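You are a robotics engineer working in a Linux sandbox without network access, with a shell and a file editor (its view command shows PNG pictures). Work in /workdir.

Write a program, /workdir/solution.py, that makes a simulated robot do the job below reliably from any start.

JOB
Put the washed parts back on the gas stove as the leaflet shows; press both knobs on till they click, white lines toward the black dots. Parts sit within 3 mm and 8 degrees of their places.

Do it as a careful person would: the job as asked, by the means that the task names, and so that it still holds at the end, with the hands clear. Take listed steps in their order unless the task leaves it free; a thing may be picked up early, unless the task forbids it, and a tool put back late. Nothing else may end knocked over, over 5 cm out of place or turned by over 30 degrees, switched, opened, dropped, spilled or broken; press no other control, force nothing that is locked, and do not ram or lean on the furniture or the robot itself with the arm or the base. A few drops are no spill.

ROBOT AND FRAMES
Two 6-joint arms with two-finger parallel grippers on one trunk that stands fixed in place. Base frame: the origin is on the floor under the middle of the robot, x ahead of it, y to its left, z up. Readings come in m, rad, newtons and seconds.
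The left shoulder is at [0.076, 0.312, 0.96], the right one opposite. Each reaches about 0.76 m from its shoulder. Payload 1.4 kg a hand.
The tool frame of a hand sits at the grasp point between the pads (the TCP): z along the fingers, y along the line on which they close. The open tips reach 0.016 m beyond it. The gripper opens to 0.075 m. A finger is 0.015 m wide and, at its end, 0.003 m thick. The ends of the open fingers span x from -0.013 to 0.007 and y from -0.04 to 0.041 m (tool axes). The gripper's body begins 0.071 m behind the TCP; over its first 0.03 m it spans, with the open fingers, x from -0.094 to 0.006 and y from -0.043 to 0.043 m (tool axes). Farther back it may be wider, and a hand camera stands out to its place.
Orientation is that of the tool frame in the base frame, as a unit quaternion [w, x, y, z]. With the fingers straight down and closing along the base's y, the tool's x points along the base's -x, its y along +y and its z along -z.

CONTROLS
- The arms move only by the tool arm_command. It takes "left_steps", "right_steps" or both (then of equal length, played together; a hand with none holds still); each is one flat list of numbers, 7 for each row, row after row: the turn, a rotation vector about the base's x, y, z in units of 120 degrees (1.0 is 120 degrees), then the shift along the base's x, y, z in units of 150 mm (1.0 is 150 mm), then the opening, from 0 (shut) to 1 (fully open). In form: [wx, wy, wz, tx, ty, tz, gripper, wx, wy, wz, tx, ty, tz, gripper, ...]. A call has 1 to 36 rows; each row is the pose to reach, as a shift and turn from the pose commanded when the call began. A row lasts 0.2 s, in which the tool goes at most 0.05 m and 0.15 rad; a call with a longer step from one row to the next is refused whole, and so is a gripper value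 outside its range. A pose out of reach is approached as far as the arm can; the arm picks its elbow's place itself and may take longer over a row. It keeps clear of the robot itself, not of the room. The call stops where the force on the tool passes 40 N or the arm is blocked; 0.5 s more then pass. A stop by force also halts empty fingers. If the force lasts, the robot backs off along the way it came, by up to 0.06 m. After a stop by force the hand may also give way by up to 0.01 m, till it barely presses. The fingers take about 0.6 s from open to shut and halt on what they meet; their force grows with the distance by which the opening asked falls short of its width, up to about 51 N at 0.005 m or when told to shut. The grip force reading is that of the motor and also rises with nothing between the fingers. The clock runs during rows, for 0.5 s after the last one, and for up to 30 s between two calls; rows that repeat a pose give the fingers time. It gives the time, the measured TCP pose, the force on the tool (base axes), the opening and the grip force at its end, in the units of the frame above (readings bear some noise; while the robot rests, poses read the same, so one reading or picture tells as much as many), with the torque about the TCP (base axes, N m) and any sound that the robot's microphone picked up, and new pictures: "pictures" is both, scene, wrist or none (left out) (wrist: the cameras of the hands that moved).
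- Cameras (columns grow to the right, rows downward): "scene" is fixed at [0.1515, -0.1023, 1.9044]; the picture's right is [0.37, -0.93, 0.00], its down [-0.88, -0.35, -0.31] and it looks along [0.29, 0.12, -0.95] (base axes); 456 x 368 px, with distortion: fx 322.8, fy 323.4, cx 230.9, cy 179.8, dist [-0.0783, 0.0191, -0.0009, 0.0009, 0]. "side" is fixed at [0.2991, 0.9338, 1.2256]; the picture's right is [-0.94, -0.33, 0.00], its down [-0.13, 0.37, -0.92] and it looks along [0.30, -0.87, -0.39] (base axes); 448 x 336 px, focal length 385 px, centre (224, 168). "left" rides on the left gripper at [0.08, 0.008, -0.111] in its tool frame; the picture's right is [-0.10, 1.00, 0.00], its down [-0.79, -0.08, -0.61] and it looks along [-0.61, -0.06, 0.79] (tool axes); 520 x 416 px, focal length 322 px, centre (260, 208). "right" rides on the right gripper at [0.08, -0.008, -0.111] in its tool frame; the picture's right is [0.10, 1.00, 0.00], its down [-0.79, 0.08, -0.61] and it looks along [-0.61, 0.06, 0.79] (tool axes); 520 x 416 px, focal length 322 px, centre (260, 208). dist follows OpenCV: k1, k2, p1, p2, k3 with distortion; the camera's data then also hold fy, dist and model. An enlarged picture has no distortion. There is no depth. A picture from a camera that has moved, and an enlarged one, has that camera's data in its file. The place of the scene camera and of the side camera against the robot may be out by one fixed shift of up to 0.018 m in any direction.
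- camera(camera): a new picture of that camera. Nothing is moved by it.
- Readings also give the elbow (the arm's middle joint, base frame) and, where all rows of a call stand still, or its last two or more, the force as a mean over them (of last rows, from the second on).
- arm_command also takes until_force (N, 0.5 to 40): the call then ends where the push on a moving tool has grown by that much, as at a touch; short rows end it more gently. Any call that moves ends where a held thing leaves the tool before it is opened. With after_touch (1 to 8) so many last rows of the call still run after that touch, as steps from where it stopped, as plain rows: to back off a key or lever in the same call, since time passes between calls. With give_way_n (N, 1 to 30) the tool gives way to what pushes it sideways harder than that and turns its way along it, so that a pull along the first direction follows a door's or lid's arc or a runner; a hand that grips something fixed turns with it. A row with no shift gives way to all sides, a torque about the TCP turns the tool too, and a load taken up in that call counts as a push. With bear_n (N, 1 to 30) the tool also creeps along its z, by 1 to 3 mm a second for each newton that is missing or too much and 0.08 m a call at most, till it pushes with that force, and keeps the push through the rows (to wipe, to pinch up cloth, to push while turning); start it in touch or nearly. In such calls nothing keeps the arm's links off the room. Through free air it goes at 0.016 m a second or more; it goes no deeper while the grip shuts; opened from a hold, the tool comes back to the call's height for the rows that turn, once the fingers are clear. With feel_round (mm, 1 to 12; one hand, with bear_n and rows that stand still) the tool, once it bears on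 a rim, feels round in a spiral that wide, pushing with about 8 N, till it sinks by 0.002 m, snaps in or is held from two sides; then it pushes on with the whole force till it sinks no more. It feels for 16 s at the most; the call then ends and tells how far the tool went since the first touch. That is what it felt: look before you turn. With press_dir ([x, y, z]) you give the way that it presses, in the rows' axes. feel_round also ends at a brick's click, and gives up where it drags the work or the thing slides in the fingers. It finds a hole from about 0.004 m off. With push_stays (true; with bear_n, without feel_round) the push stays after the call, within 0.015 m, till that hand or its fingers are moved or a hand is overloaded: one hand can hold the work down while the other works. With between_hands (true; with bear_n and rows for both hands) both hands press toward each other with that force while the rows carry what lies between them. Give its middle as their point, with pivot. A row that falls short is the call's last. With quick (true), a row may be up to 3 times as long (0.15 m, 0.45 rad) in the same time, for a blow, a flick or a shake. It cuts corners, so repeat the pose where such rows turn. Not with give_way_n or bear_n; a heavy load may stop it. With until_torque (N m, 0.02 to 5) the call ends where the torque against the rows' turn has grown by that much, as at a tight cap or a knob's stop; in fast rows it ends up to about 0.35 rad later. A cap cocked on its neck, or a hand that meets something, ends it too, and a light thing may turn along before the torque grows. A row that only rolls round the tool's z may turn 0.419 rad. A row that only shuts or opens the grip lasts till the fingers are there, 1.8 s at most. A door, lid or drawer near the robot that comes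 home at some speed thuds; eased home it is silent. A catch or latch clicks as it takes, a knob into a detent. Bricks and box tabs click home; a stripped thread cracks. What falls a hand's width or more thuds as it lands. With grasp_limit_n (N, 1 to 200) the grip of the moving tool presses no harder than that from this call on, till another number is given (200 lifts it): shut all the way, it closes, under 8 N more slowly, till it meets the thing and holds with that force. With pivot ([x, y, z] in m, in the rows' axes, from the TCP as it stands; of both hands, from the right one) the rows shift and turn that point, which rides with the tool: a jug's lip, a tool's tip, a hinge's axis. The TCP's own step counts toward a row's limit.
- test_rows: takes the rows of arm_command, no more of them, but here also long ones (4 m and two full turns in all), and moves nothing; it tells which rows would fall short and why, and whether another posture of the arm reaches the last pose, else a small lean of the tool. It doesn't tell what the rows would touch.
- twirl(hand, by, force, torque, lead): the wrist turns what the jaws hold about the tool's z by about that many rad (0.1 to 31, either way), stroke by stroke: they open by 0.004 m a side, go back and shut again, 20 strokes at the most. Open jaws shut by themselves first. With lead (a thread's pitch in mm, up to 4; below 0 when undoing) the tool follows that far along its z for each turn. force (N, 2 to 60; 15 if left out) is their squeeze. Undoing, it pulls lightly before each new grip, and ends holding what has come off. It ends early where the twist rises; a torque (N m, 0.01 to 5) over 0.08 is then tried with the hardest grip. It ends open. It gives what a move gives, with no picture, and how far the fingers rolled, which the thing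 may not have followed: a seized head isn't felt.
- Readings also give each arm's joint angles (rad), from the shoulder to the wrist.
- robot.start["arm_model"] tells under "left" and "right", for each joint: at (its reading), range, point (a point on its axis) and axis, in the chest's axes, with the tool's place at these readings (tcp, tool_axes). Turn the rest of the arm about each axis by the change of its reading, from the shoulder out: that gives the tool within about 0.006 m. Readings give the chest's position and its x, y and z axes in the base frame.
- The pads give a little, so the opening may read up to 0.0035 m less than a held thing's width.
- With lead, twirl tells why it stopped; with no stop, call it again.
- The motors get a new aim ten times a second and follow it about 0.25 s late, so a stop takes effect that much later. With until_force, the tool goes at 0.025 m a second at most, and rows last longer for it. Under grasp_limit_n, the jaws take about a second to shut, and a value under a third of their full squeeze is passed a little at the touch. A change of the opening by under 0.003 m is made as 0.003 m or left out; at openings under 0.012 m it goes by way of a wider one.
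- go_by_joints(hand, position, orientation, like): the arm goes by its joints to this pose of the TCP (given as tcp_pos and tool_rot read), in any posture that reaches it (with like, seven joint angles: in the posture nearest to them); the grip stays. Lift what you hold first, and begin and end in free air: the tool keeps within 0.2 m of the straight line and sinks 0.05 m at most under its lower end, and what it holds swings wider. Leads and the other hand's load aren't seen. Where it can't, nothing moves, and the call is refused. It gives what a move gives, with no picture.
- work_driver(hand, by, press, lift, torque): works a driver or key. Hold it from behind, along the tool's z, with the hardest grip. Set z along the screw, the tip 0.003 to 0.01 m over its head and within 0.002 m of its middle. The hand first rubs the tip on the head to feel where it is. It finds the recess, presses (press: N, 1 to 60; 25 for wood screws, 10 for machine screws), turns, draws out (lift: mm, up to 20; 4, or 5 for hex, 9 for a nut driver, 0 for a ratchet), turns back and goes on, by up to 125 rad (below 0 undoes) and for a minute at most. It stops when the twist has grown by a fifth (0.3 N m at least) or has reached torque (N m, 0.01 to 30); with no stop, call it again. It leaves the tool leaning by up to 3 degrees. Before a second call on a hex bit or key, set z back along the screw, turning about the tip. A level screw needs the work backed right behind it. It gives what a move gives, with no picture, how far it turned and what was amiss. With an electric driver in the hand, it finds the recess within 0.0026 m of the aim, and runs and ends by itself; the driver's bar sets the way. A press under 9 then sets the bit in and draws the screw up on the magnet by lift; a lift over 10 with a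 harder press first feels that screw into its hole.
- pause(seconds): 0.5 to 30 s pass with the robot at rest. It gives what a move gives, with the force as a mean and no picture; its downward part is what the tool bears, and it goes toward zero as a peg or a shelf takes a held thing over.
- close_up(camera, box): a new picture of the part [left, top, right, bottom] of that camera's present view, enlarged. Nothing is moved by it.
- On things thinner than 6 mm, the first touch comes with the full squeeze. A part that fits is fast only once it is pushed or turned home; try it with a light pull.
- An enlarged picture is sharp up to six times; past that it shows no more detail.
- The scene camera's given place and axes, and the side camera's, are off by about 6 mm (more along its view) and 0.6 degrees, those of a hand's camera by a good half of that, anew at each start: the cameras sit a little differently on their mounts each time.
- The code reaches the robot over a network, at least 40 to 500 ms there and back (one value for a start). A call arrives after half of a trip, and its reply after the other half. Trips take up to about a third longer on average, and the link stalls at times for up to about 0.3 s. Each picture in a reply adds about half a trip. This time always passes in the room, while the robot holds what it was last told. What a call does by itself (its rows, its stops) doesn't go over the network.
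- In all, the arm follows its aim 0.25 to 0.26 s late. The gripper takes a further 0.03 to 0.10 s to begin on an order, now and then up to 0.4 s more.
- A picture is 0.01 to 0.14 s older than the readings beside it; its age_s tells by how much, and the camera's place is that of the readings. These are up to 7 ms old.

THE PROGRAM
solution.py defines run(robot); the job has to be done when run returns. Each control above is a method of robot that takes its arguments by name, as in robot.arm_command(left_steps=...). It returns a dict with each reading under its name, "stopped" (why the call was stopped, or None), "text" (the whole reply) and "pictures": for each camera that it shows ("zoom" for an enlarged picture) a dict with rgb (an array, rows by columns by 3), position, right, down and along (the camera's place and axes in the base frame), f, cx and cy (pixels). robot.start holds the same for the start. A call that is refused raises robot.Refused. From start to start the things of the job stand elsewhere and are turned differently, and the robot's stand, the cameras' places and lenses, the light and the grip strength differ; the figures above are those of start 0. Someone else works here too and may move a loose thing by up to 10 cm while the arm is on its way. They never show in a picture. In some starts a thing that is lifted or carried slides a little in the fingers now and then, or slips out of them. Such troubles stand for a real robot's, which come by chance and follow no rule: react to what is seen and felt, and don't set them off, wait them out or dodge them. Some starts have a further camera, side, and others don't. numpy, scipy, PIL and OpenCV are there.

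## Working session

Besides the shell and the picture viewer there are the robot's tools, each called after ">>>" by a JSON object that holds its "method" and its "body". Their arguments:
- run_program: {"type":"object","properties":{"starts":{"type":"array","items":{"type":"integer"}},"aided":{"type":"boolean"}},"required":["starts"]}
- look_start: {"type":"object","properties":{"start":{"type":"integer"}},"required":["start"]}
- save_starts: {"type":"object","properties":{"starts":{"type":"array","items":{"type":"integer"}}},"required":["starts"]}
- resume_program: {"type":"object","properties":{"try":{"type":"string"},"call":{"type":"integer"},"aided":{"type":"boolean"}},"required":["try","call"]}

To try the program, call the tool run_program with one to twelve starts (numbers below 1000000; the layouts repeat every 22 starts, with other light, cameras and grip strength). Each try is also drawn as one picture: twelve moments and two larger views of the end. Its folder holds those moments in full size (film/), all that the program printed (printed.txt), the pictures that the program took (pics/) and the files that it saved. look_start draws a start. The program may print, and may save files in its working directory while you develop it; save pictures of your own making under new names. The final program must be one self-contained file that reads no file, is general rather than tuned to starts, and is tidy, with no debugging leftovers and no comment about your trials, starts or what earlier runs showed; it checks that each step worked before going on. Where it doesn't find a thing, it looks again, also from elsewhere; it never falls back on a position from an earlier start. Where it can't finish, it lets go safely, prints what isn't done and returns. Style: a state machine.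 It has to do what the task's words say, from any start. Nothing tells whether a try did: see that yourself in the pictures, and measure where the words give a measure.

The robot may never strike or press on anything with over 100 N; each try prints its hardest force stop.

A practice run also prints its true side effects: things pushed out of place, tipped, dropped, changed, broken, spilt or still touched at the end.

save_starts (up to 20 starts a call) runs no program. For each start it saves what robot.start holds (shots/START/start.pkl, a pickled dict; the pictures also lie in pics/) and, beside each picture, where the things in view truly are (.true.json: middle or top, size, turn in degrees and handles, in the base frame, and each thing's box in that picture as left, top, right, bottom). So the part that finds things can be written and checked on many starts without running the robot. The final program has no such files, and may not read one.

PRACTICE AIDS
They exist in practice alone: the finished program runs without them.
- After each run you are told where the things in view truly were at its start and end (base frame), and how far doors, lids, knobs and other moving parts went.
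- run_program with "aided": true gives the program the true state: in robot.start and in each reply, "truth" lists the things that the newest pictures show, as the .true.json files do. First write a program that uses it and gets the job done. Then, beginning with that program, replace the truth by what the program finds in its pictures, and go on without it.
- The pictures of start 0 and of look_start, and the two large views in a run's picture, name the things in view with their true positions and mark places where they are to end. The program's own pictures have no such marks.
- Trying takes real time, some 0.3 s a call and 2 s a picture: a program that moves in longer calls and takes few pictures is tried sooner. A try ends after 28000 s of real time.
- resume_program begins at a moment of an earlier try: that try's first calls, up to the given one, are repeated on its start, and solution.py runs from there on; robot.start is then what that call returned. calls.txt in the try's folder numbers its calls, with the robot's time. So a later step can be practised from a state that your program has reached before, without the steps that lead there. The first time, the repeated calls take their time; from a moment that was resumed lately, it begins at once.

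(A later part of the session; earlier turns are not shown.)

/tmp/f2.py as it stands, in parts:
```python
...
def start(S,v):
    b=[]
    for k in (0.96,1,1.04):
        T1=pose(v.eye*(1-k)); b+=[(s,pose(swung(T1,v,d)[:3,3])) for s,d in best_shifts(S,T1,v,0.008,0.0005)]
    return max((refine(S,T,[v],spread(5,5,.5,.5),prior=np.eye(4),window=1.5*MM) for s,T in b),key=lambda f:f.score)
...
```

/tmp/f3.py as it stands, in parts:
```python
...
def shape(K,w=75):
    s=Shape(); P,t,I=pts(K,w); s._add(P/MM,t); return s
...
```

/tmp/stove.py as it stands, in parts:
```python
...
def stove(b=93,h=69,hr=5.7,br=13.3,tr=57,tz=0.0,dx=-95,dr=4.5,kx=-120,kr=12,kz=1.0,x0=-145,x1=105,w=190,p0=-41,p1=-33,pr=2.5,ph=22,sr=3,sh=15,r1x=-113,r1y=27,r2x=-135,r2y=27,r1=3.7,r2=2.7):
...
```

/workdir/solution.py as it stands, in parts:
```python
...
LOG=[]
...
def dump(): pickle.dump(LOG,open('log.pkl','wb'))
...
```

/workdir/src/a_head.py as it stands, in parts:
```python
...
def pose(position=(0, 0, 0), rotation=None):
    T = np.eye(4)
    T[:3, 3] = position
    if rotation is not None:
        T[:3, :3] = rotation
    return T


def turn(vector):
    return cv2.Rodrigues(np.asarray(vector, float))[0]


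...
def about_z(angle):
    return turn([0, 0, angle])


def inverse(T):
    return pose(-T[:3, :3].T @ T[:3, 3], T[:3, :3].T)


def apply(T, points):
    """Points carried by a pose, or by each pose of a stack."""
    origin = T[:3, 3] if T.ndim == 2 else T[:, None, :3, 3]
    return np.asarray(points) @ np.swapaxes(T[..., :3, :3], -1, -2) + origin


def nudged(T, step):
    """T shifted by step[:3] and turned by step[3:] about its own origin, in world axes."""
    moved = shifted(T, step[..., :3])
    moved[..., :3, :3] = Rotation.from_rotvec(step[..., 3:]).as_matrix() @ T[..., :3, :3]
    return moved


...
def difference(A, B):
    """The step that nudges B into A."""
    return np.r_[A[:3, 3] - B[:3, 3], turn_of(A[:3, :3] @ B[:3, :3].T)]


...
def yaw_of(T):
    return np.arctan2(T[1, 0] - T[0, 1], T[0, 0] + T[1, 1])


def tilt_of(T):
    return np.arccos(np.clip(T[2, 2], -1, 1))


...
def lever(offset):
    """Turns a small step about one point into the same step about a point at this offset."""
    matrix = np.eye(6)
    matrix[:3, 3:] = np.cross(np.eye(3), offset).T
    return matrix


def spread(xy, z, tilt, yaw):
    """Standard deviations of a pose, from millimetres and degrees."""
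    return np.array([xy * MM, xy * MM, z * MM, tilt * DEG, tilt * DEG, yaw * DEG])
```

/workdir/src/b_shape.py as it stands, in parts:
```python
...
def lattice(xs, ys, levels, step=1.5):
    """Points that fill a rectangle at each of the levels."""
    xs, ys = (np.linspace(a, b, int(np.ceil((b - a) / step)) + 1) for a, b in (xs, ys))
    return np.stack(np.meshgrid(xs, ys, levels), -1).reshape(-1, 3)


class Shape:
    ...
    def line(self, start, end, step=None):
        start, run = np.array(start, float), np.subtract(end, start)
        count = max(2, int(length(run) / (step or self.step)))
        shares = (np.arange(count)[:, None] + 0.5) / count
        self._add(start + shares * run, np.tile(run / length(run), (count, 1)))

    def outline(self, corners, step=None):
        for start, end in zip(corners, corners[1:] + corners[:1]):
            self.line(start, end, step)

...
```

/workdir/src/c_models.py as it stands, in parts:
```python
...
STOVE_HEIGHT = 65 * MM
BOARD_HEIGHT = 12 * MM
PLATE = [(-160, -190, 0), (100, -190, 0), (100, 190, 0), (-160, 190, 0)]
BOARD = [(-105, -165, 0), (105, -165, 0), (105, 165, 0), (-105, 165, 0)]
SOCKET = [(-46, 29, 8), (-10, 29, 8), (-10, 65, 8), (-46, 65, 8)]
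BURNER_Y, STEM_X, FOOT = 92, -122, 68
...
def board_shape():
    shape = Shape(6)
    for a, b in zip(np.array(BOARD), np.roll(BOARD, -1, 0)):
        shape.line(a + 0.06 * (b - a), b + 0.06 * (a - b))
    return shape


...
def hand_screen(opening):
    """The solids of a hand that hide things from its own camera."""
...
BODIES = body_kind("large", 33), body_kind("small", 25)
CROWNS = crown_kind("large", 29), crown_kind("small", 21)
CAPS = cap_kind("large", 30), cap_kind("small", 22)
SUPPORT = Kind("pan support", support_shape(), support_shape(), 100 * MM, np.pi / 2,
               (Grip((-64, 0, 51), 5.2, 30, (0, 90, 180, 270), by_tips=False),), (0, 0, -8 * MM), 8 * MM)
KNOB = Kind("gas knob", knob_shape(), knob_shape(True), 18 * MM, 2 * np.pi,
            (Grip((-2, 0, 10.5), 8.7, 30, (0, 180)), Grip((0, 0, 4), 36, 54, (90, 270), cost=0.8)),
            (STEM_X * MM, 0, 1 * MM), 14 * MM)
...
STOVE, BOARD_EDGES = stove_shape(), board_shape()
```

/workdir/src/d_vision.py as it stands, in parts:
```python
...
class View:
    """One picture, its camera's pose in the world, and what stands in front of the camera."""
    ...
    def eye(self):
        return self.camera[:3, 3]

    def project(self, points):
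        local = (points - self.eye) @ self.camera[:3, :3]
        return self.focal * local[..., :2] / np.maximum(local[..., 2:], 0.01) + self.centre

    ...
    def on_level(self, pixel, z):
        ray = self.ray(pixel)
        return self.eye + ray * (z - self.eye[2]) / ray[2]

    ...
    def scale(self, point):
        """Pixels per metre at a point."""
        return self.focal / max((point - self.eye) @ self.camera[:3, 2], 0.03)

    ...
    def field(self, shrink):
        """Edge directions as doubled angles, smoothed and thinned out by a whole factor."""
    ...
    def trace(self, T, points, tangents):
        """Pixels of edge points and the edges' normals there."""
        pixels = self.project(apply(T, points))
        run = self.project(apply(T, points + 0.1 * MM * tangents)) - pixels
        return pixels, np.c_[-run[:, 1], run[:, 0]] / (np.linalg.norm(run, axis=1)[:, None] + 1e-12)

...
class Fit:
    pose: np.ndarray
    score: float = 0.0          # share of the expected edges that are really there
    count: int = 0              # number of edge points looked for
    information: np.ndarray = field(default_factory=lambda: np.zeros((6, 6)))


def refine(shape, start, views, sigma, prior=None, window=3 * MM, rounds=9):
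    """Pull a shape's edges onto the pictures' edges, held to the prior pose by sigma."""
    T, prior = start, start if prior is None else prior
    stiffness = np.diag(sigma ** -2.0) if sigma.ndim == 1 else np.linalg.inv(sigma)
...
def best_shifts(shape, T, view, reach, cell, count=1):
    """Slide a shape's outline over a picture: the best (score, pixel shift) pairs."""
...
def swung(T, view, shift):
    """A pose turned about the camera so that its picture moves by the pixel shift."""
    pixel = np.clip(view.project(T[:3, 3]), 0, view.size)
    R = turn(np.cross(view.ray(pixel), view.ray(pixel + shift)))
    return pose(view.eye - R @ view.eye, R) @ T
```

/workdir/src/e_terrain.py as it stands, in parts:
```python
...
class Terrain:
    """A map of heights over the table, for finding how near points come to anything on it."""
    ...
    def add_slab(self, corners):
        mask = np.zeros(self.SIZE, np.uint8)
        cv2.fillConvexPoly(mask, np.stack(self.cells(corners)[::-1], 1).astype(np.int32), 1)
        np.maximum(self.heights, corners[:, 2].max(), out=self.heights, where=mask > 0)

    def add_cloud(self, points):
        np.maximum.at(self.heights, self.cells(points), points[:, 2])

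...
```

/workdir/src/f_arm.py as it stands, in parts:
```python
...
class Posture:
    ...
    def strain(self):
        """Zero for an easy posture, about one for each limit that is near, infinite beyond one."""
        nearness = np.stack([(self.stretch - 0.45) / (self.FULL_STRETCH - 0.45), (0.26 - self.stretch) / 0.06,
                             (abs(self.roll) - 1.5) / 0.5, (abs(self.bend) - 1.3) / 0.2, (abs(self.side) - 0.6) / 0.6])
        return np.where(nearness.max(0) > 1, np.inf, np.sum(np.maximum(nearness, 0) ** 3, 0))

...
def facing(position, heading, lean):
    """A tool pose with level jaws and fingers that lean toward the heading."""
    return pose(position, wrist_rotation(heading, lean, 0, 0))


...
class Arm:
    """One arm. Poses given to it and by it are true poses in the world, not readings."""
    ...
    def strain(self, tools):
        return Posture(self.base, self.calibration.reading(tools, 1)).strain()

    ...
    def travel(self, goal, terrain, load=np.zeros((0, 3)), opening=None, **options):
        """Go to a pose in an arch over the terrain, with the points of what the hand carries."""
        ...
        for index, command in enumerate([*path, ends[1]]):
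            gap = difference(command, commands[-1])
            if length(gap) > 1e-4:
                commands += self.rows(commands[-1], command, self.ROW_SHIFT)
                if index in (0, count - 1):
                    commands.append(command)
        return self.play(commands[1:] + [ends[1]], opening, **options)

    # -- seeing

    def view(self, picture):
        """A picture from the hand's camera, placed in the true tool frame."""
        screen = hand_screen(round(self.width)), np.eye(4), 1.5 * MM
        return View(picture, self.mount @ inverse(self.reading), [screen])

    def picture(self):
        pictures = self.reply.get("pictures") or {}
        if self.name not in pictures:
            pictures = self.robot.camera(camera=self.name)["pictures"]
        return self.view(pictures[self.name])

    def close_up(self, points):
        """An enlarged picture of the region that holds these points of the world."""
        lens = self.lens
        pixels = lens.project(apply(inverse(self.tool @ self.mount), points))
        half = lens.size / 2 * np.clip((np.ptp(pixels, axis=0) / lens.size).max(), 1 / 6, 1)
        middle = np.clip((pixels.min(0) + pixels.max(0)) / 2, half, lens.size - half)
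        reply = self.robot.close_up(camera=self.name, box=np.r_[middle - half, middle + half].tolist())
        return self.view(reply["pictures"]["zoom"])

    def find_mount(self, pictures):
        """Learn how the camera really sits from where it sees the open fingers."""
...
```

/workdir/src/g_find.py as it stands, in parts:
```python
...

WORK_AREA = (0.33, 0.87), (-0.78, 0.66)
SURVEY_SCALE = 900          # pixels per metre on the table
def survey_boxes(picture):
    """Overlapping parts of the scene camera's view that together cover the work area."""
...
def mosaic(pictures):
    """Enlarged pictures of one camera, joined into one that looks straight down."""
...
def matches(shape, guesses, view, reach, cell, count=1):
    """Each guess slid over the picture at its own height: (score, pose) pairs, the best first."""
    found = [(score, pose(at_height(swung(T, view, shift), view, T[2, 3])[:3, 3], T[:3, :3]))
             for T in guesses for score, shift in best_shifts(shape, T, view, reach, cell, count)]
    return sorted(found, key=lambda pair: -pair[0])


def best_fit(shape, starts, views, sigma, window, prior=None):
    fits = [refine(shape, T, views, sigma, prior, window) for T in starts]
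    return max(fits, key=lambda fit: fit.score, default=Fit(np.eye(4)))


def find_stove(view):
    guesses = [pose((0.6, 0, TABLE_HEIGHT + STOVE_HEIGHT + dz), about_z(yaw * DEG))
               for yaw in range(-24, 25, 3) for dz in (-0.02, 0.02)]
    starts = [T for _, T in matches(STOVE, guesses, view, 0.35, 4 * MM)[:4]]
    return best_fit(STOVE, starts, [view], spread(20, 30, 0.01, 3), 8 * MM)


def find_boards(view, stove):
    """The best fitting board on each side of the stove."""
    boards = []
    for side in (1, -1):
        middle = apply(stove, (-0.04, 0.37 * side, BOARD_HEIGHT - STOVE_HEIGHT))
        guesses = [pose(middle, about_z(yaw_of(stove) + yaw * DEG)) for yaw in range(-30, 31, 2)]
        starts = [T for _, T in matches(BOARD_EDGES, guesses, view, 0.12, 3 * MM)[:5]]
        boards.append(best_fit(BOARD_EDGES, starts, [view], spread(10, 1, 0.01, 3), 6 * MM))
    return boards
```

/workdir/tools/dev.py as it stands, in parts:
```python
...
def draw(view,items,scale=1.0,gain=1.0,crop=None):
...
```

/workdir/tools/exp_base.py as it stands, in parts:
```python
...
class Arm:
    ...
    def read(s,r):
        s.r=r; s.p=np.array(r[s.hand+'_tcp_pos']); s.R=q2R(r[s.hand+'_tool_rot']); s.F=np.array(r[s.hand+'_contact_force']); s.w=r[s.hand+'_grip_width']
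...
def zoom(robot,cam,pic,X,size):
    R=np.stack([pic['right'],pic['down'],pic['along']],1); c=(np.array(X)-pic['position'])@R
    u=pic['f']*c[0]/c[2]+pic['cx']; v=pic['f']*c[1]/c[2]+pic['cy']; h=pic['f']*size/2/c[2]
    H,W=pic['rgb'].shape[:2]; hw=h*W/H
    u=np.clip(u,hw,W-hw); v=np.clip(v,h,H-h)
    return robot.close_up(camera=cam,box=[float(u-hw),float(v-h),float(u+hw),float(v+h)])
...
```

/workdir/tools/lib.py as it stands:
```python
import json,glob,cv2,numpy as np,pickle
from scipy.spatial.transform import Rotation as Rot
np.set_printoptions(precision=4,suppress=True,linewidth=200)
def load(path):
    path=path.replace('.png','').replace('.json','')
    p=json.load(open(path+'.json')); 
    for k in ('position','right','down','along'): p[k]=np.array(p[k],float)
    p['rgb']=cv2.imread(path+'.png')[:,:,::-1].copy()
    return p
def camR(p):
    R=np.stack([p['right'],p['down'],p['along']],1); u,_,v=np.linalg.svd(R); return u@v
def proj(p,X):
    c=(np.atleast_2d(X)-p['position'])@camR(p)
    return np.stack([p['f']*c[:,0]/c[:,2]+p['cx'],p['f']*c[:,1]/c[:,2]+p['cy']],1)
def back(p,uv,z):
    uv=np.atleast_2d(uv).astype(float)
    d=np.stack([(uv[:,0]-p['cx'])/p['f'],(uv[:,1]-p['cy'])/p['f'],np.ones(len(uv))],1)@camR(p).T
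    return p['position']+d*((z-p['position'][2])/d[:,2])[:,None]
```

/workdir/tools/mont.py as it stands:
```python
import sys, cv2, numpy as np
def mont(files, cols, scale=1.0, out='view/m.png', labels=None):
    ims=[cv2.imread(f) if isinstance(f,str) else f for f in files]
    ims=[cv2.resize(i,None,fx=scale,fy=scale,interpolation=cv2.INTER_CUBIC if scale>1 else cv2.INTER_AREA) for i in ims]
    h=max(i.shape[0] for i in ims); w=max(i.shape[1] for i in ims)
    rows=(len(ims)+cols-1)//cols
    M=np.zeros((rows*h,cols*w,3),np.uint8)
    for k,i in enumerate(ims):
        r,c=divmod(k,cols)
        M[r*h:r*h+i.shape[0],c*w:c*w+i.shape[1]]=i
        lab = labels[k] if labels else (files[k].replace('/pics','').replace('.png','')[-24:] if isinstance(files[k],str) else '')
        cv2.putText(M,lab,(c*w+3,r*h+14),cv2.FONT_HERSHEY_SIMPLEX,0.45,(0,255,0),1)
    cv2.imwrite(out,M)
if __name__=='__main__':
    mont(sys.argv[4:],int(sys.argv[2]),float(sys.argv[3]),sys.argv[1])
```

View /workdir/view/m.png

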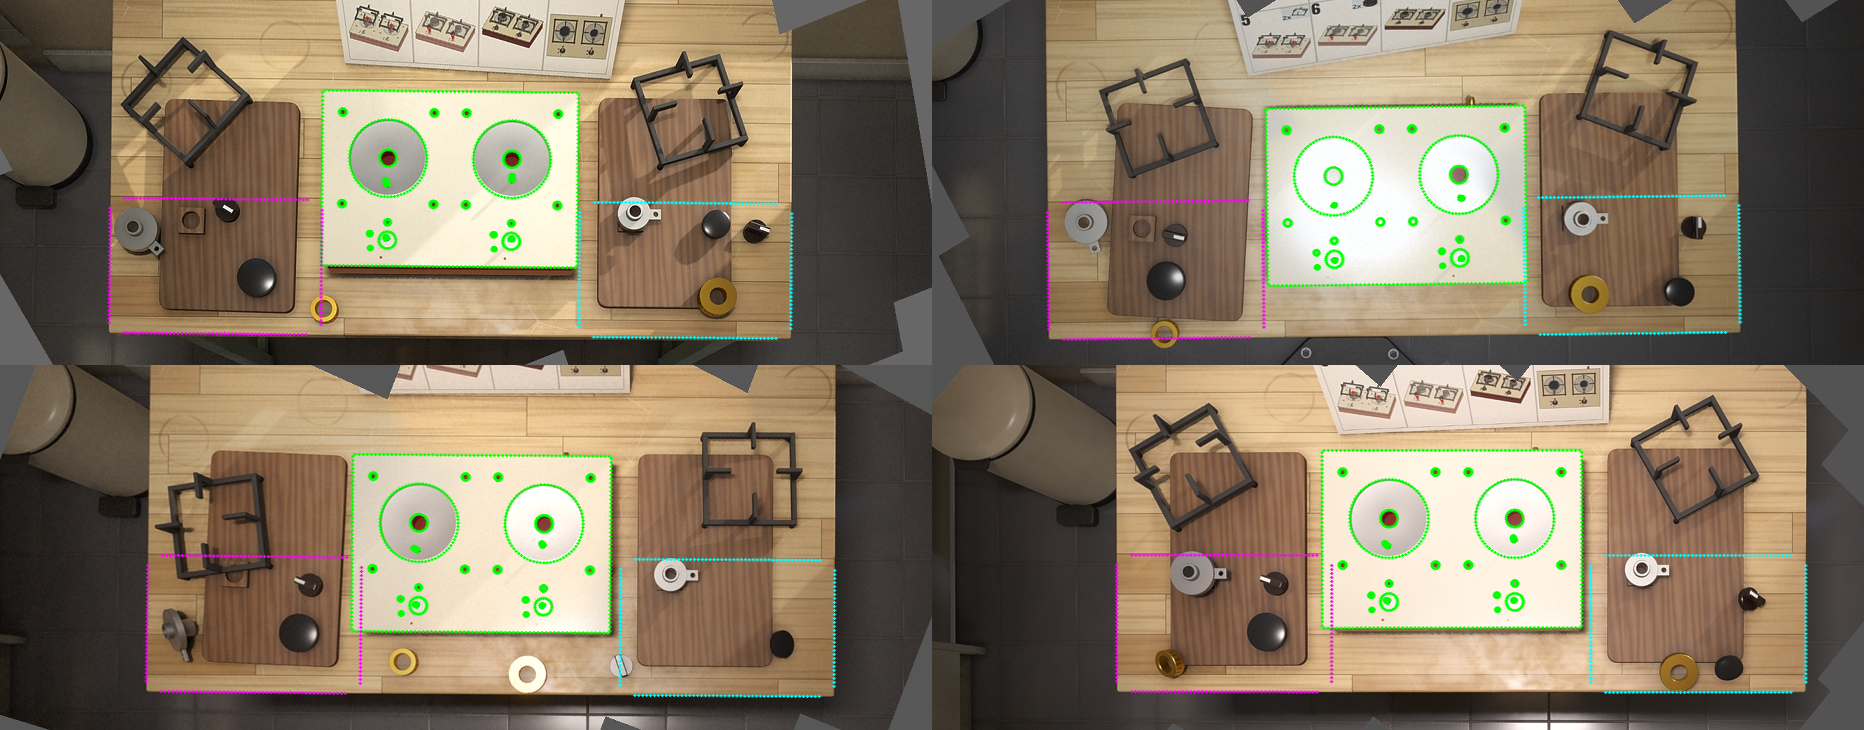

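```bash
cd /workdir; python - <<'E'
s=open('src/c_models.py').read()
s=s.replace("BOARD = [(-105, -165, 0), (105, -165, 0), (105, 165, 0), (-105, 165, 0)]","BOARD = [(-165, -105, 0), (165, -105, 0), (165, 105, 0), (-165, 105, 0)]")
s=s.replace("SOCKET = [(-46, 29, 8), (-10, 29, 8), (-10, 65, 8), (-46, 65, 8)]","SOCKET = [(-48, 27, 8), (-8, 27, 8), (-8, 67, 8), (-48, 67, 8)]")
s=s.replace("shape.line(a + 0.06 * (b - a), b + 0.06 * (a - b))","shape.line(a + 0.07 * (b - a), b + 0.07 * (a - b))\n    shape.outline(SOCKET, 3)")
open('src/c_models.py','w').write(s)
s=open('src/g_find.py').read()
s=s.replace("(-0.04, 0.37 * side,","(-0.04, 0.335 * side,").replace("WORK_AREA = (0.33, 0.87), (-0.78, 0.66)","WORK_AREA = (0.33, 0.87), (-0.74, 0.62)")
s+='''def stances(kind, ground, at, tilts=(16, 30, 44)):
    """The ways in which a part may rest at a spot: flat, or tipped to any side."""
    turns = [np.eye(3)] + [turn(tilt * DEG * np.array([np.cos(a), np.sin(a), 0]))
                           for tilt in tilts for a in np.arange(8) * np.pi / 4]
    return [pose((*at[:2], ground - (kind.core.sparse_cloud @ R.T)[:, 2].min()), R) for R in turns]


def brightness(view, T, xs, ys, z):
    pixels = view.project(apply(T, lattice(xs, ys, (z,)) * MM)).astype(np.float32)
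    return float(np.median(cv2.remap(view.rgb, pixels[None], None, cv2.INTER_LINEAR).mean(2))) + 10


def white_line_ahead(view, T):
    """Above zero where the knob's fin is brighter at its front end than at its back."""
    return np.log(brightness(view, T, (4, 15), (-1, 1), 24) / brightness(view, T, (-15, -4), (-1, 1), 24))


def with_yaw(kind, fit, view, sigma):
    """Search a fit of a part's round core for the yaw at which the whole part fits best."""
    guesses = [fit.pose @ pose(rotation=about_z(yaw)) for yaw in np.arange(0, kind.period, 10 * DEG)]
    starts = [T for _, T in matches(kind.shape, guesses, view, 3 * MM, 1.2 * MM)[:4]]
    fit = best_fit(kind.shape, starts, [view], sigma, 2.5 * MM)
    if kind is KNOB:
        other = refine(kind.shape, fit.pose @ pose(rotation=about_z(np.pi)), [view], sigma, window=1.5 * MM)
        if other.score - fit.score > 0.2 * white_line_ahead(view, fit.pose):
            return other
    return fit


def recognise(kind, view, guesses, reach, sigma, worth=0.0):
    """The best fit of a small part among the guesses, if a first match is worth that much."""
    starts = [T for score, T in matches(kind.core, guesses, view, reach, 1.5 * MM)[:4] if score > worth]
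    fit = best_fit(kind.core, starts, [view], sigma, 3 * MM)
    return with_yaw(kind, fit, view, sigma) if kind.period and starts else fit


def round_spots(view, level, allowed, count):
    """Places where a picture that looks straight down shows something like a circle."""
    directions = view.field(2)
    scores = np.zeros(directions.shape[:2], np.float32)
    for radius in np.arange(11, 35, 1.5) * MM * view.scale(np.array([*view.eye[:2], level])) / 2:
        v, u = np.mgrid[-20:21, -20:21]
        ring, angle = np.exp(-2 * (np.hypot(u, v) - radius) ** 2), 2 * np.arctan2(v, u)
        match = sum(cv2.filter2D(directions[..., k], -1, ring * wave(angle) / ring.sum()) for k, wave in enumerate((np.cos, np.sin)))
        scores = np.maximum(scores, match)
    spots = []
    while len(spots) < count:
        _, score, _, at = cv2.minMaxLoc(scores)
        if score < 0.15:
            break
        cv2.circle(scores, at, 7, 0.0, -1)
        spot = view.on_level(np.array(at) * 2.0, level)
        if allowed(spot):
            spots.append(spot)
    return spots


def find_supports(view, table):
    """Fits of a pan support all over a picture that looks straight down."""
    fits = []
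    for side in (1, -1):
        middle = (0.62, np.mean(WORK_AREA[1]) + 0.35 * side, table + BOARD_HEIGHT / 2)
        guesses = [pose(middle, about_z(yaw * DEG)) for yaw in range(0, 90, 3)]
        for _, T in matches(SUPPORT.shape, guesses, view, 0.3, 3 * MM)[:3]:
            fits.append(fit_support(T, [view], 6 * MM))
    return fits


def fit_support(guess, views, reach):
    """Fit a pan support, whose thin bars can hold a fit one edge off, from many starts."""
    sigma = spread(8, 5, 4, 4)
    tips = [np.array([0, 0, 0, x, y, z]) * DEG for x, y, z in itertools.product((-4, 0, 4), (-4, 0, 4), (-2, 0, 2))]
    starts = [T for _, T in matches(SUPPORT.shape, [nudged(guess, tip) for tip in tips], views[0], reach, 2 * MM)[:5]]
    fit = best_fit(SUPPORT.shape, starts, views, sigma, 4 * MM, guess)
    hops = [nudged(fit.pose, sign * step) for step in np.diag(spread(4, 5, 3, 3)) for sign in (-1, 1)]
    return best_fit(SUPPORT.shape, [fit.pose] + hops, views, sigma, 3 * MM, guess)


'''
open('src/g_find.py','w').write(s)
E
cat > /tmp/t3.py <<'E'
exec(open('/workdir/tools/dev.py').read())
ims=[]
for st in (0,8,12,2):
    v=mosaic([load(f) for f in sorted(glob.glob(f'runs/008_start{st}/pics/*zoom.png'))]); t1=time.time()
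    f=find_stove(v); B=find_boards(v,f.pose); S=f.pose; table=S[2,3]-STOVE_HEIGHT
    print(st,[(round(b.score,2),(b.pose[:3,3]-S[:3,3]).round(3),round(yaw_of(b.pose)/DEG,1)) for b in B])
    t=time.time()
    def allowed(p):
        x,y,_=apply(inverse(S),p); return -0.27<x<0.24 and abs(y)<0.57 and not (x>-0.15 and abs(y)<0.2)
    spots=round_spots(v,table+0.025,allowed,24); items=[]
    res=[]
    for p in spots:
        r=[(recognise(k,v,stances(k,table+0.006,p),9*MM,spread(5,5,6,10),0.2),k) for k in (*BODIES,*CROWNS,*CAPS,KNOB)]
        r.sort(key=lambda a:-a[0].score); res.append((p,r))
    for p,r in res:
        if r[0][0].score>0.4: print('  ',p[:2].round(3),[(k.name[:1]+k.name.split()[-1],round(f.score,2),round(tilt_of(f.pose)/DEG)) for f,k in r[:3]]); items.append((r[0][1].shape,r[0][0].pose))
    t1=time.time(); sup=find_supports(v,table); print('  sup',[(round(f.score,2),f.pose[:3,3].round(3),round(tilt_of(f.pose)/DEG)) for f in sup],len(spots),round(t1-t,1),round(time.time()-t1,1))
    v.rgb=np.clip(v.rgb/np.percentile(v.rgb,99)*255,0,255)
    ims.append(draw(v,items+[(SUPPORT.shape,f.pose) for f in sup[::3]]+[(BOARD_EDGES,b.pose) for b in B],0.75))
mont(ims,2)
E
rm -f view/m.png; python /tmp/t3.py
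```

```text
0 [(0.65, array([-0.051,  0.349, -0.055]), np.float64(-1.7)), (0.59, array([-0.047, -0.332, -0.056]), np.float64(-0.3))]
   [0.393 0.158] [('scap', 0.88, 17), ('scrown', 0.86, 1), ('lcap', 0.43, 30)]
   [ 0.413 -0.45 ] [('lcrown', 0.85, 1), ('lcap', 0.78, 19), ('sbody', 0.49, 22)]
   [0.441 0.262] [('lcap', 0.84, 11), ('lcrown', 0.6, 23), ('scap', 0.47, 28)]
   [ 0.523 -0.446] [('scap', 0.91, 23), ('scrown', 0.5, 9), ('lcap', 0.4, 33)]
   [ 0.542 -0.321] [('sbody', 0.62, 1), ('scap', 0.58, 20), ('lcap', 0.45, 15)]
   [0.432 0.244] [('lcap', 0.81, 9), ('lcrown', 0.56, 20), ('scap', 0.46, 28)]
   [ 0.512 -0.506] [('gknob', 0.64, 26), ('scap', 0.43, 22), ('lcap', 0.34, 14)]
   [0.516 0.447] [('lbody', 0.62, 1), ('lcap', 0.47, 13), ('lcrown', 0.44, 32)]
   [0.529 0.363] [('scrown', 0.43, 13), ('scap', 0.41, 32), ('gknob', 0.41, 22)]
   [0.544 0.307] [('gknob', 0.55, 24), ('scap', 0.47, 34), ('scrown', 0.37, 27)]
   [ 0.818 -0.258] [('gknob', 0.54, 9), ('scap', 0.48, 16), ('scrown', 0.44, 33)]
   [ 0.402 -0.439] [('lcrown', 0.85, 1), ('lcap', 0.76, 26), ('sbody', 0.49, 22)]
   [0.406 0.223] [('scap', 0.45, 24), ('lcap', 0.38, 40), ('scrown', 0.33, 22)]
   [0.779 0.367] [('scrown', 0.41, 48), ('scap', 0.37, 37), ('lcap', 0.35, 32)]
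   [0.702 0.438] [('scrown', 0.45, 48), ('scap', 0.42, 45), ('gknob', 0.42, 20)]
   [ 0.514 -0.433] [('scap', 0.9, 20), ('scrown', 0.42, 18), ('lcap', 0.33, 27)]
   [0.544 0.18 ] [('gknob', 0.41, 21), ('scap', 0.35, 50), ('lcap', 0.33, 34)]
  sup [(0.65, array([0.713, 0.372, 0.753]), 5), (0.65, array([0.713, 0.372, 0.753]), 5), (0.65, array([0.713, 0.372, 0.753]), 5), (0.72, array([ 0.703, -0.409,  0.746]), 4), (0.73, array([ 0.703, -0.409,  0.746]), 4), (0.73, array([ 0.703, -0.409,  0.746]), 4)] 24 24.3 3.4
8 [(0.65, array([-0.057,  0.327, -0.057]), np.float64(-3.1)), (0.42, array([-0.038, -0.334, -0.053]), np.float64(1.4))]
   [ 0.431 -0.346] [('lcap', 0.85, 22), ('lcrown', 0.77, 2), ('scap', 0.5, 20)]
   [0.456 0.281] [('lcap', 0.92, 12), ('lcrown', 0.53, 13), ('scap', 0.52, 37)]
   [0.369 0.3  ] [('scrown', 0.87, 1), ('scap', 0.74, 14), ('gknob', 0.4, 18)]
   [ 0.435 -0.483] [('scap', 0.88, 31), ('scrown', 0.59, 27), ('lcap', 0.45, 20)]
   [0.452 0.298] [('lcap', 0.95, 13), ('lcrown', 0.65, 14), ('scap', 0.51, 29)]
   [ 0.533 -0.504] [('gknob', 0.65, 23), ('scap', 0.4, 39), ('scrown', 0.39, 45)]
   [0.542 0.419] [('lcap', 0.68, 18), ('lbody', 0.58, 6), ('lcrown', 0.4, 14)]
   [ 0.546 -0.332] [('sbody', 0.55, 21), ('scap', 0.48, 17), ('lcap', 0.42, 23)]
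   [0.52  0.285] [('gknob', 0.69, 8), ('scap', 0.48, 30), ('lcap', 0.39, 46)]
   [0.531 0.334] [('scap', 0.42, 47), ('scrown', 0.42, 15), ('lcrown', 0.42, 13)]
   [ 0.437 -0.468] [('scap', 0.81, 14), ('scrown', 0.45, 16), ('lcap', 0.39, 41)]
   [ 0.433 -0.332] [('lcap', 0.86, 20), ('lcrown', 0.77, 3), ('scap', 0.5, 20)]
   [0.342 0.088] [('scap', 0.42, 23), ('lcap', 0.42, 43), ('lbody', 0.3, 50)]
   [0.752 0.279] [('gknob', 0.57, 84), ('lcap', 0.36, 15), ('scap', 0.36, 10)]
   [0.373 0.466] [('scrown', 0.61, 71), ('gknob', 0.34, 50), ('scap', 0.28, 24)]
   [0.539 0.434] [('lcap', 0.69, 22), ('lbody', 0.56, 11), ('lcrown', 0.45, 16)]
  sup [(0.61, array([0.698, 0.311, 0.766]), 6), (0.61, array([0.698, 0.311, 0.766]), 6), (0.61, array([0.698, 0.311, 0.766]), 6), (0.69, array([ 0.741, -0.422,  0.767]), 5), (0.69, array([ 0.741, -0.422,  0.767]), 5), (0.69, array([ 0.741, -0.422,  0.767]), 5)] 24 35.4 5.4
12 [(0.53, array([-0.041,  0.335, -0.058]), np.float64(-2.8)), (0.67, array([-0.045, -0.334, -0.056]), np.float64(-0.3))]
   [0.461 0.185] [('lcap', 0.82, 3), ('lcrown', 0.53, 24), ('scap', 0.42, 21)]
   [ 0.444 -0.552] [('scap', 0.76, 31), ('scrown', 0.42, 13), ('gknob', 0.38, 13)]
   [0.416 0.025] [('scrown', 0.81, 1), ('scap', 0.79, 18), ('gknob', 0.43, 17)]
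   [ 0.397 -0.165] [('lcrown', 0.82, 9), ('lcap', 0.65, 20), ('scap', 0.41, 11)]
   [ 0.549 -0.383] [('sbody', 0.63, 15), ('scap', 0.52, 30), ('lcap', 0.45, 29)]
   [0.459 0.164] [('lcap', 0.68, 5), ('lcrown', 0.45, 13), ('scap', 0.42, 25)]
   [0.534 0.166] [('gknob', 0.59, 22), ('scap', 0.42, 29), ('scrown', 0.36, 26)]
   [0.666 0.354] [('scap', 0.4, 36), ('lcap', 0.34, 37), ('scrown', 0.29, 33)]
   [ 0.41  -0.308] [('gknob', 0.52, 3), ('scap', 0.38, 36), ('scrown', 0.29, 5)]
   [0.662 0.294] [('scap', 0.42, 36), ('lcap', 0.39, 46), ('scrown', 0.28, 33)]
   [0.429 0.145] [('scap', 0.44, 18), ('lcap', 0.36, 30), ('gknob', 0.31, 21)]
   [0.384 0.406] [('scrown', 0.64, 56), ('scap', 0.29, 36), ('gknob', 0.12, 34)]
  sup [(0.57, array([0.625, 0.311, 0.759]), 5), (0.57, array([0.625, 0.311, 0.759]), 5), (0.57, array([0.625, 0.311, 0.759]), 5), (0.65, array([ 0.696, -0.503,  0.761]), 4), (0.65, array([ 0.696, -0.503,  0.761]), 4), (0.65, array([ 0.696, -0.503,  0.761]), 4)] 24 25.5 3.9
2 [(0.61, array([-0.047,  0.337, -0.054]), np.float64(0.2)), (0.62, array([-0.042, -0.334, -0.053]), np.float64(-0.0))]
   [ 0.399 -0.498] [('lcap', 0.75, 3), ('lcrown', 0.74, 18), ('scap', 0.5, 35)]
   [0.461 0.127] [('lcap', 0.82, 4), ('lcrown', 0.58, 23), ('scap', 0.41, 23)]
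   [ 0.405 -0.575] [('scap', 0.74, 44), ('scrown', 0.46, 25), ('lcap', 0.39, 25)]
   [0.55  0.242] [('lbody', 0.65, 1), ('lcap', 0.56, 28), ('lcrown', 0.52, 30)]
   [0.412 0.274] [('scrown', 0.67, 27), ('scap', 0.65, 18), ('lcap', 0.4, 17)]
   [ 0.554 -0.441] [('sbody', 0.69, 17), ('scap', 0.45, 12), ('lcap', 0.44, 19)]
   [0.456 0.108] [('lcap', 0.81, 5), ('lcrown', 0.49, 11), ('scap', 0.43, 28)]
   [ 0.51  -0.605] [('scap', 0.46, 32), ('gknob', 0.39, 14), ('scrown', 0.36, 15)]
   [0.533 0.114] [('gknob', 0.64, 22), ('scap', 0.43, 49), ('lcap', 0.35, 33)]
   [0.773 0.218] [('gknob', 0.42, 44), ('scap', 0.41, 27), ('lcap', 0.34, 18)]
   [0.427 0.084] [('scap', 0.47, 19), ('lcap', 0.37, 31), ('gknob', 0.32, 23)]
   [0.382 0.344] [('scrown', 0.68, 58), ('gknob', 0.33, 33), ('scap', 0.26, 36)]
   [ 0.382 -0.679] [('scrown', 0.67, 73), ('scap', 0.29, 46), ('gknob', 0.25, 18)]
   [ 0.388 -0.509] [('lcap', 0.76, 8), ('lcrown', 0.68, 10), ('scap', 0.37, 29)]
  sup [(0.61, array([0.713, 0.245, 0.765]), 5), (0.6, array([0.713, 0.245, 0.765]), 5), (0.61, array([0.713, 0.245, 0.765]), 5), (0.71, array([ 0.725, -0.524,  0.767]), 3), (0.71, array([ 0.725, -0.524,  0.767]), 3), (0.71, array([ 0.725, -0.524,  0.767]), 3)] 24 31.0 3.7
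```

View /workdir/view/m.png

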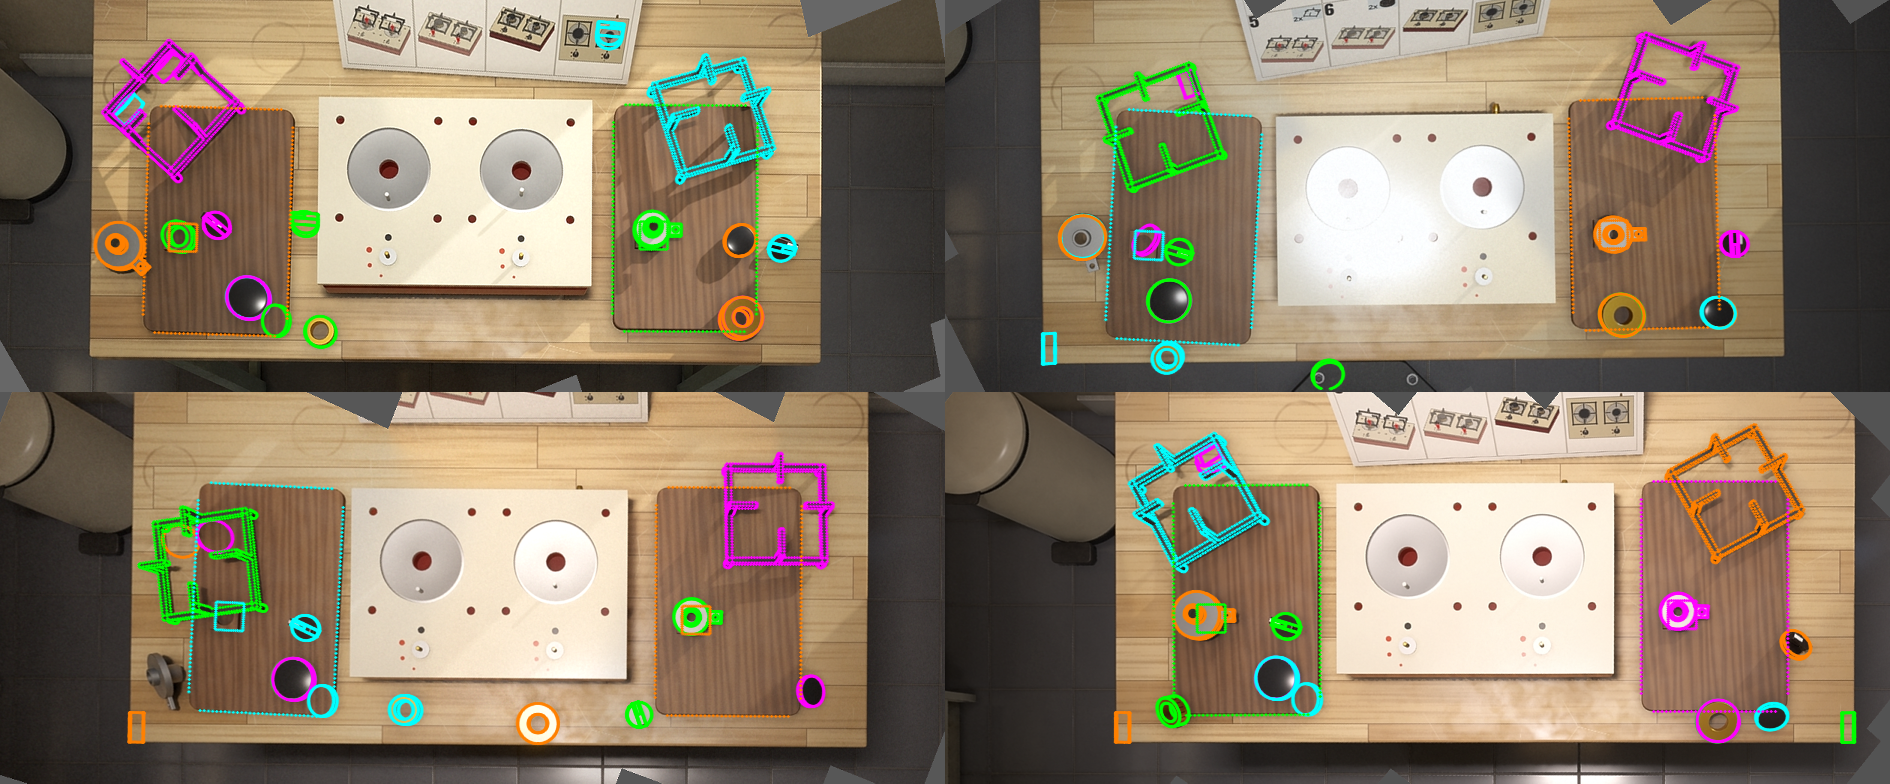

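```bash
cd /workdir; python - <<'E'
s=open('src/f_arm.py').read()
a=s.index("    # -- seeing"); b=s.index("    def close_up(")
s=s[:a]+'''    # -- seeing

    def aim(self, views, screens=()):
        """Place pictures just taken by the hand's camera in the world, behind the hand and other screens."""
        tool = self.tool
        for view in views:
            view.camera = tool @ self.mount @ inverse(self.reading) @ view.reported
            view.screens = [(hand_screen(round(self.width)), tool, 1.5 * MM), *screens]
        return views

    def picture(self):
        return self.reply.get("pictures", {}).get(self.name) or self.robot.camera(camera=self.name)["pictures"][self.name]

'''+s[b:]
s=s.replace('''        reply = self.robot.close_up(camera=self.name, box=np.r_[middle - half, middle + half].tolist())
        return self.view(reply["pictures"]["zoom"])
''','''        return self.robot.close_up(camera=self.name, box=np.r_[middle - half, middle + half].tolist())["pictures"]["zoom"]

    def learn(self, landmark, seen, covariance):
        """Take into account that a landmark of known pose was seen elsewhere."""
        tool = self.tool
        carry = lever(tool[:3, 3] - landmark[:3, 3])
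        self.calibration.learn(self.reading, landmark @ inverse(seen) @ tool, carry @ covariance @ carry.T)

    def doubt_at(self, point):
        """How far a point that the camera sees may be off."""
        carry = lever(point - self.tool[:3, 3])
        return np.sqrt(np.trace((carry @ self.calibration.covariance(self.reading) @ carry.T)[:3, :3]))
''')
open('src/f_arm.py','w').write(s)
s=open('src/d_vision.py').read()
s=s.replace('''    information: np.ndarray = field(default_factory=lambda: np.zeros((6, 6)))
''','''    information: np.ndarray = field(default_factory=lambda: np.zeros((6, 6)))

    @property
    def covariance(self):
        return np.linalg.inv(self.information + np.diag(spread(50, 50, 30, 30) ** -2))
''')
open('src/d_vision.py','w').write(s)
E
mkdir -p dev; cat > dev/collect.py <<'E'
import pickle
np.set_printoptions(precision=4,suppress=True,linewidth=200)
def sight_stove(arm, stove, views):
    arm.aim(views)
    doubt = arm.doubt_at(stove[:3, 3]); starts=[stove]
    if doubt > 3 * MM:
        view=views[0]; found=[]
        for roll, depth in itertools.product((-4,-2,0,2,4),(0.94,1,1.06)):
            R = turn(view.camera[:3, 2] * roll * DEG)
            T = pose(view.eye + depth * R @ (stove[:3, 3] - view.eye), R @ stove[:3, :3])
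            found += [(score, swung(T, view, shift)) for score, shift in best_shifts(STOVE, T, view, min(3*doubt,0.05), 3 * MM)]
        starts += [T for _, T in sorted(found, key=lambda pair: -pair[0])[:4]]
    fit = best_fit(STOVE, starts, views, spread(20, 20, 4, 4), np.clip(2*doubt,3*MM,8*MM))
    print(arm.name,'stove',round(fit.score,2),fit.count,'doubt',round(doubt*1000,1),(difference(fit.pose,stove)/spread(1,1,1,1)).round(1))
    if fit.score>0.35: arm.learn(stove, fit.pose, fit.covariance+np.diag(spread(.2,.2,.05,.05)**2))
def run(robot):
    arms=[Arm(robot,n) for n in ('left','right')]
    flat=Terrain(TABLE_HEIGHT+0.1); LOG=dict(looks=[])
    def park(a,terr): return a.travel(facing((0.1,0.52*a.sign,1.0),70*DEG*a.sign,0),terr,opening=75)
    for a in arms:
        print('mount',a.find_mount([robot.start['pictures'][a.name]]),(difference(a.mount,np.eye(4))/spread(1,1,1,1)).round(1)); park(a,flat)
    pics=[]; truth=[]
    for b in survey_boxes(robot.start['pictures']['scene']):
        r=robot.close_up(camera='scene',box=b); pics.append(r['pictures']['zoom'])
        for t in r.get('truth') or []:
            if not any(t['name']==o['name'] and np.allclose(t['centre'],o['centre'],atol=0.01) for o in truth): truth.append(t)
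    v=mosaic(pics); f=find_stove(v); S=f.pose; print('stove',f.score,S[:3,3],len(pics),len(truth)); LOG.update(tiles=pics,truth=truth,stove=S)
    terr=Terrain(S[2,3]-STOVE_HEIGHT+0.012); terr.add_slab(apply(S,np.array(PLATE)*MM)); terr.add_cloud(apply(S,STOVE.cloud))
    y0=0.05*round(min(t['centre'][1] for t in truth if t['name']=='stove parts board')/0.05+6.7) if any(t['name']=='stove parts board' for t in truth) else 0.05*round(S[1,3]/0.05)
    y0=0.05*round(S[1,3]/0.05)
    off=S[:3,3]-(0.621,y0,0.805); LOG['off']=off
    things=[t for t in truth if any(k in t['name'] for k in ('body','crown','cap','support','knob'))]
    for t in things:
        c=np.array(t['centre'])+off; r=max(t['size'][:2])*(0.7 if 'support' in t['name'] else 0.5)
        terr.add_slab(np.array([(c[0]+r*np.cos(a),c[1]+r*np.sin(a),t['foot_top_z'][1]+off[2]) for a in np.arange(12)*np.pi/6]))
    for a in arms:
        for x,y,z,h,l in ((-0.13,0.13,0.13,-25,5),(-0.09,0.07,0.09,0,32),(-0.12,0.02,0.11,-60,20)):
            r=a.travel(facing(apply(S,(x,y*a.sign,z)),h*DEG*a.sign,l*DEG),terr,pictures='wrist')
            if r: print('stopped',r)
            sight_stove(a,S,[View(a.picture())])
        mine=sorted([t for t in things if (t['centre'][1]-y0)*a.sign>0],key=lambda t:t['centre'][1]*a.sign)
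        for t in mine:
            c=np.array(t['centre'])+off; az=np.arctan2(c[1]-a.base[1],c[0]-a.base[0]); sup='support' in t['name']
            if sup: c2=c-0.064*np.array([np.cos(az),np.sin(az),-0.3])
            else: c2=c
            for l in range(10,60,5):
                G=facing(c2,az,l*DEG)
                if a.strain(G)<0.7: break
            P=G@pose((0,0,-0.065)); r=a.travel(P,terr)
            if r: print('stopped',r)
            rad=0.11 if sup else max(t['size'])*0.5+0.012
            z=a.close_up(c+rad*np.array([[1,0,0],[-1,0,0],[0,1,0],[0,-1,0],[0,0,.6],[0,0,-.6]]))
            vw=a.aim([View(z)])[0]
            LOG['looks'].append(dict(t=t,pic=z,camera=vw.camera,tool=a.tool,hand=a.name,doubt=a.doubt_at(c),lean=l))
        park(a,terr)
    pickle.dump(LOG,open('log.pkl','wb'))
E
cat > build.sh <<'E'
#!/bin/bash
# usage: build.sh [dev files...]
cd /workdir; cat src/*.py "$@" > solution.py; python -m py_compile solution.py && wc -l solution.py
E
chmod +x build.sh; ./build.sh dev/collect.py
```

```text
1108 solution.py
```

>>> {"method": "run_program", "body": {"starts": [1], "aided": true}}

```text
start 1: the program ran to its end; ended at 66 s after 40 calls; force stops 0; side effects: none; picture: runs/010_start1/film.png
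truly, at the start (base frame, m): large burner body middle [0.552, 0.381, 0.771], turned 0.0 degrees; large burner crown middle [0.432, -0.251, 0.76], turned -126.0 degrees; large burner cap middle [0.465, 0.285, 0.759], turned -90.0 degrees; pan support middle [0.695, 0.372, 0.775], turned 102.0 degrees; small burner body middle [0.548, -0.291, 0.771], turned 0.0 degrees; small burner crown middle [0.476, 0.481, 0.748], turned 140.0 degrees; small burner cap middle [0.448, -0.46, 0.749], turned -147.0 degrees; pan support middle [0.659, -0.338, 0.781], turned -90.0 degrees; gas knob middle [0.54, 0.273, 0.764], turned -20.0 degrees; gas knob middle [0.522, -0.452, 0.76], turned 165.0 degrees; stove parts board middle [0.576, -0.337, 0.75], turned -90.0 degrees; burner parts board middle [0.58, 0.335, 0.75], turned -90.0 degrees
truly, at the end (base frame, m): large burner body middle [0.552, 0.381, 0.771], turned 0.0 degrees; large burner crown middle [0.432, -0.251, 0.76], turned -126.0 degrees; large burner cap middle [0.465, 0.285, 0.759], turned -90.0 degrees; pan support middle [0.695, 0.372, 0.775], turned 102.0 degrees; small burner body middle [0.548, -0.291, 0.771], turned 0.0 degrees; small burner crown middle [0.476, 0.481, 0.748], turned 140.0 degrees; small burner cap middle [0.448, -0.46, 0.749], turned -147.0 degrees; pan support middle [0.659, -0.338, 0.781], turned -90.0 degrees; gas knob middle [0.54, 0.273, 0.764], turned -20.0 degrees; gas knob middle [0.522, -0.452, 0.76], turned 165.0 degrees
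mount True [ 0.4 -2.2 -4.9  0.2 -0.  -0.4]
mount True [ 3.  -1.1 -0.5 -0.   0.   0.2]
stove 0.6438382088150116 [0.6314 0.004  0.8378] 10 10
stopped fell short
left stove 0.76 535 doubt 47.9 [ 15.  -15.2   6.1  -2.2  -6.1   2. ]
stopped fell short
left stove 0.48 573 doubt 4.7 [-13.3   6.4 -20.6   0.8   2.4  -0.3]
left stove 0.77 462 doubt 4.3 [-12.   -4.1  -8.4   1.    1.1   0.2]
right stove 0.73 590 doubt 48.3 [-10.   -4.7 -31.1   1.5   1.   -2. ]
right stove 0.75 495 doubt 5.4 [ 1.   1.6 -0.6  0.2 -0.2  0.2]
right stove 0.74 491 doubt 4.1 [ 0.1  2.7 -0.3  0.2 -0.2  0.2]
```

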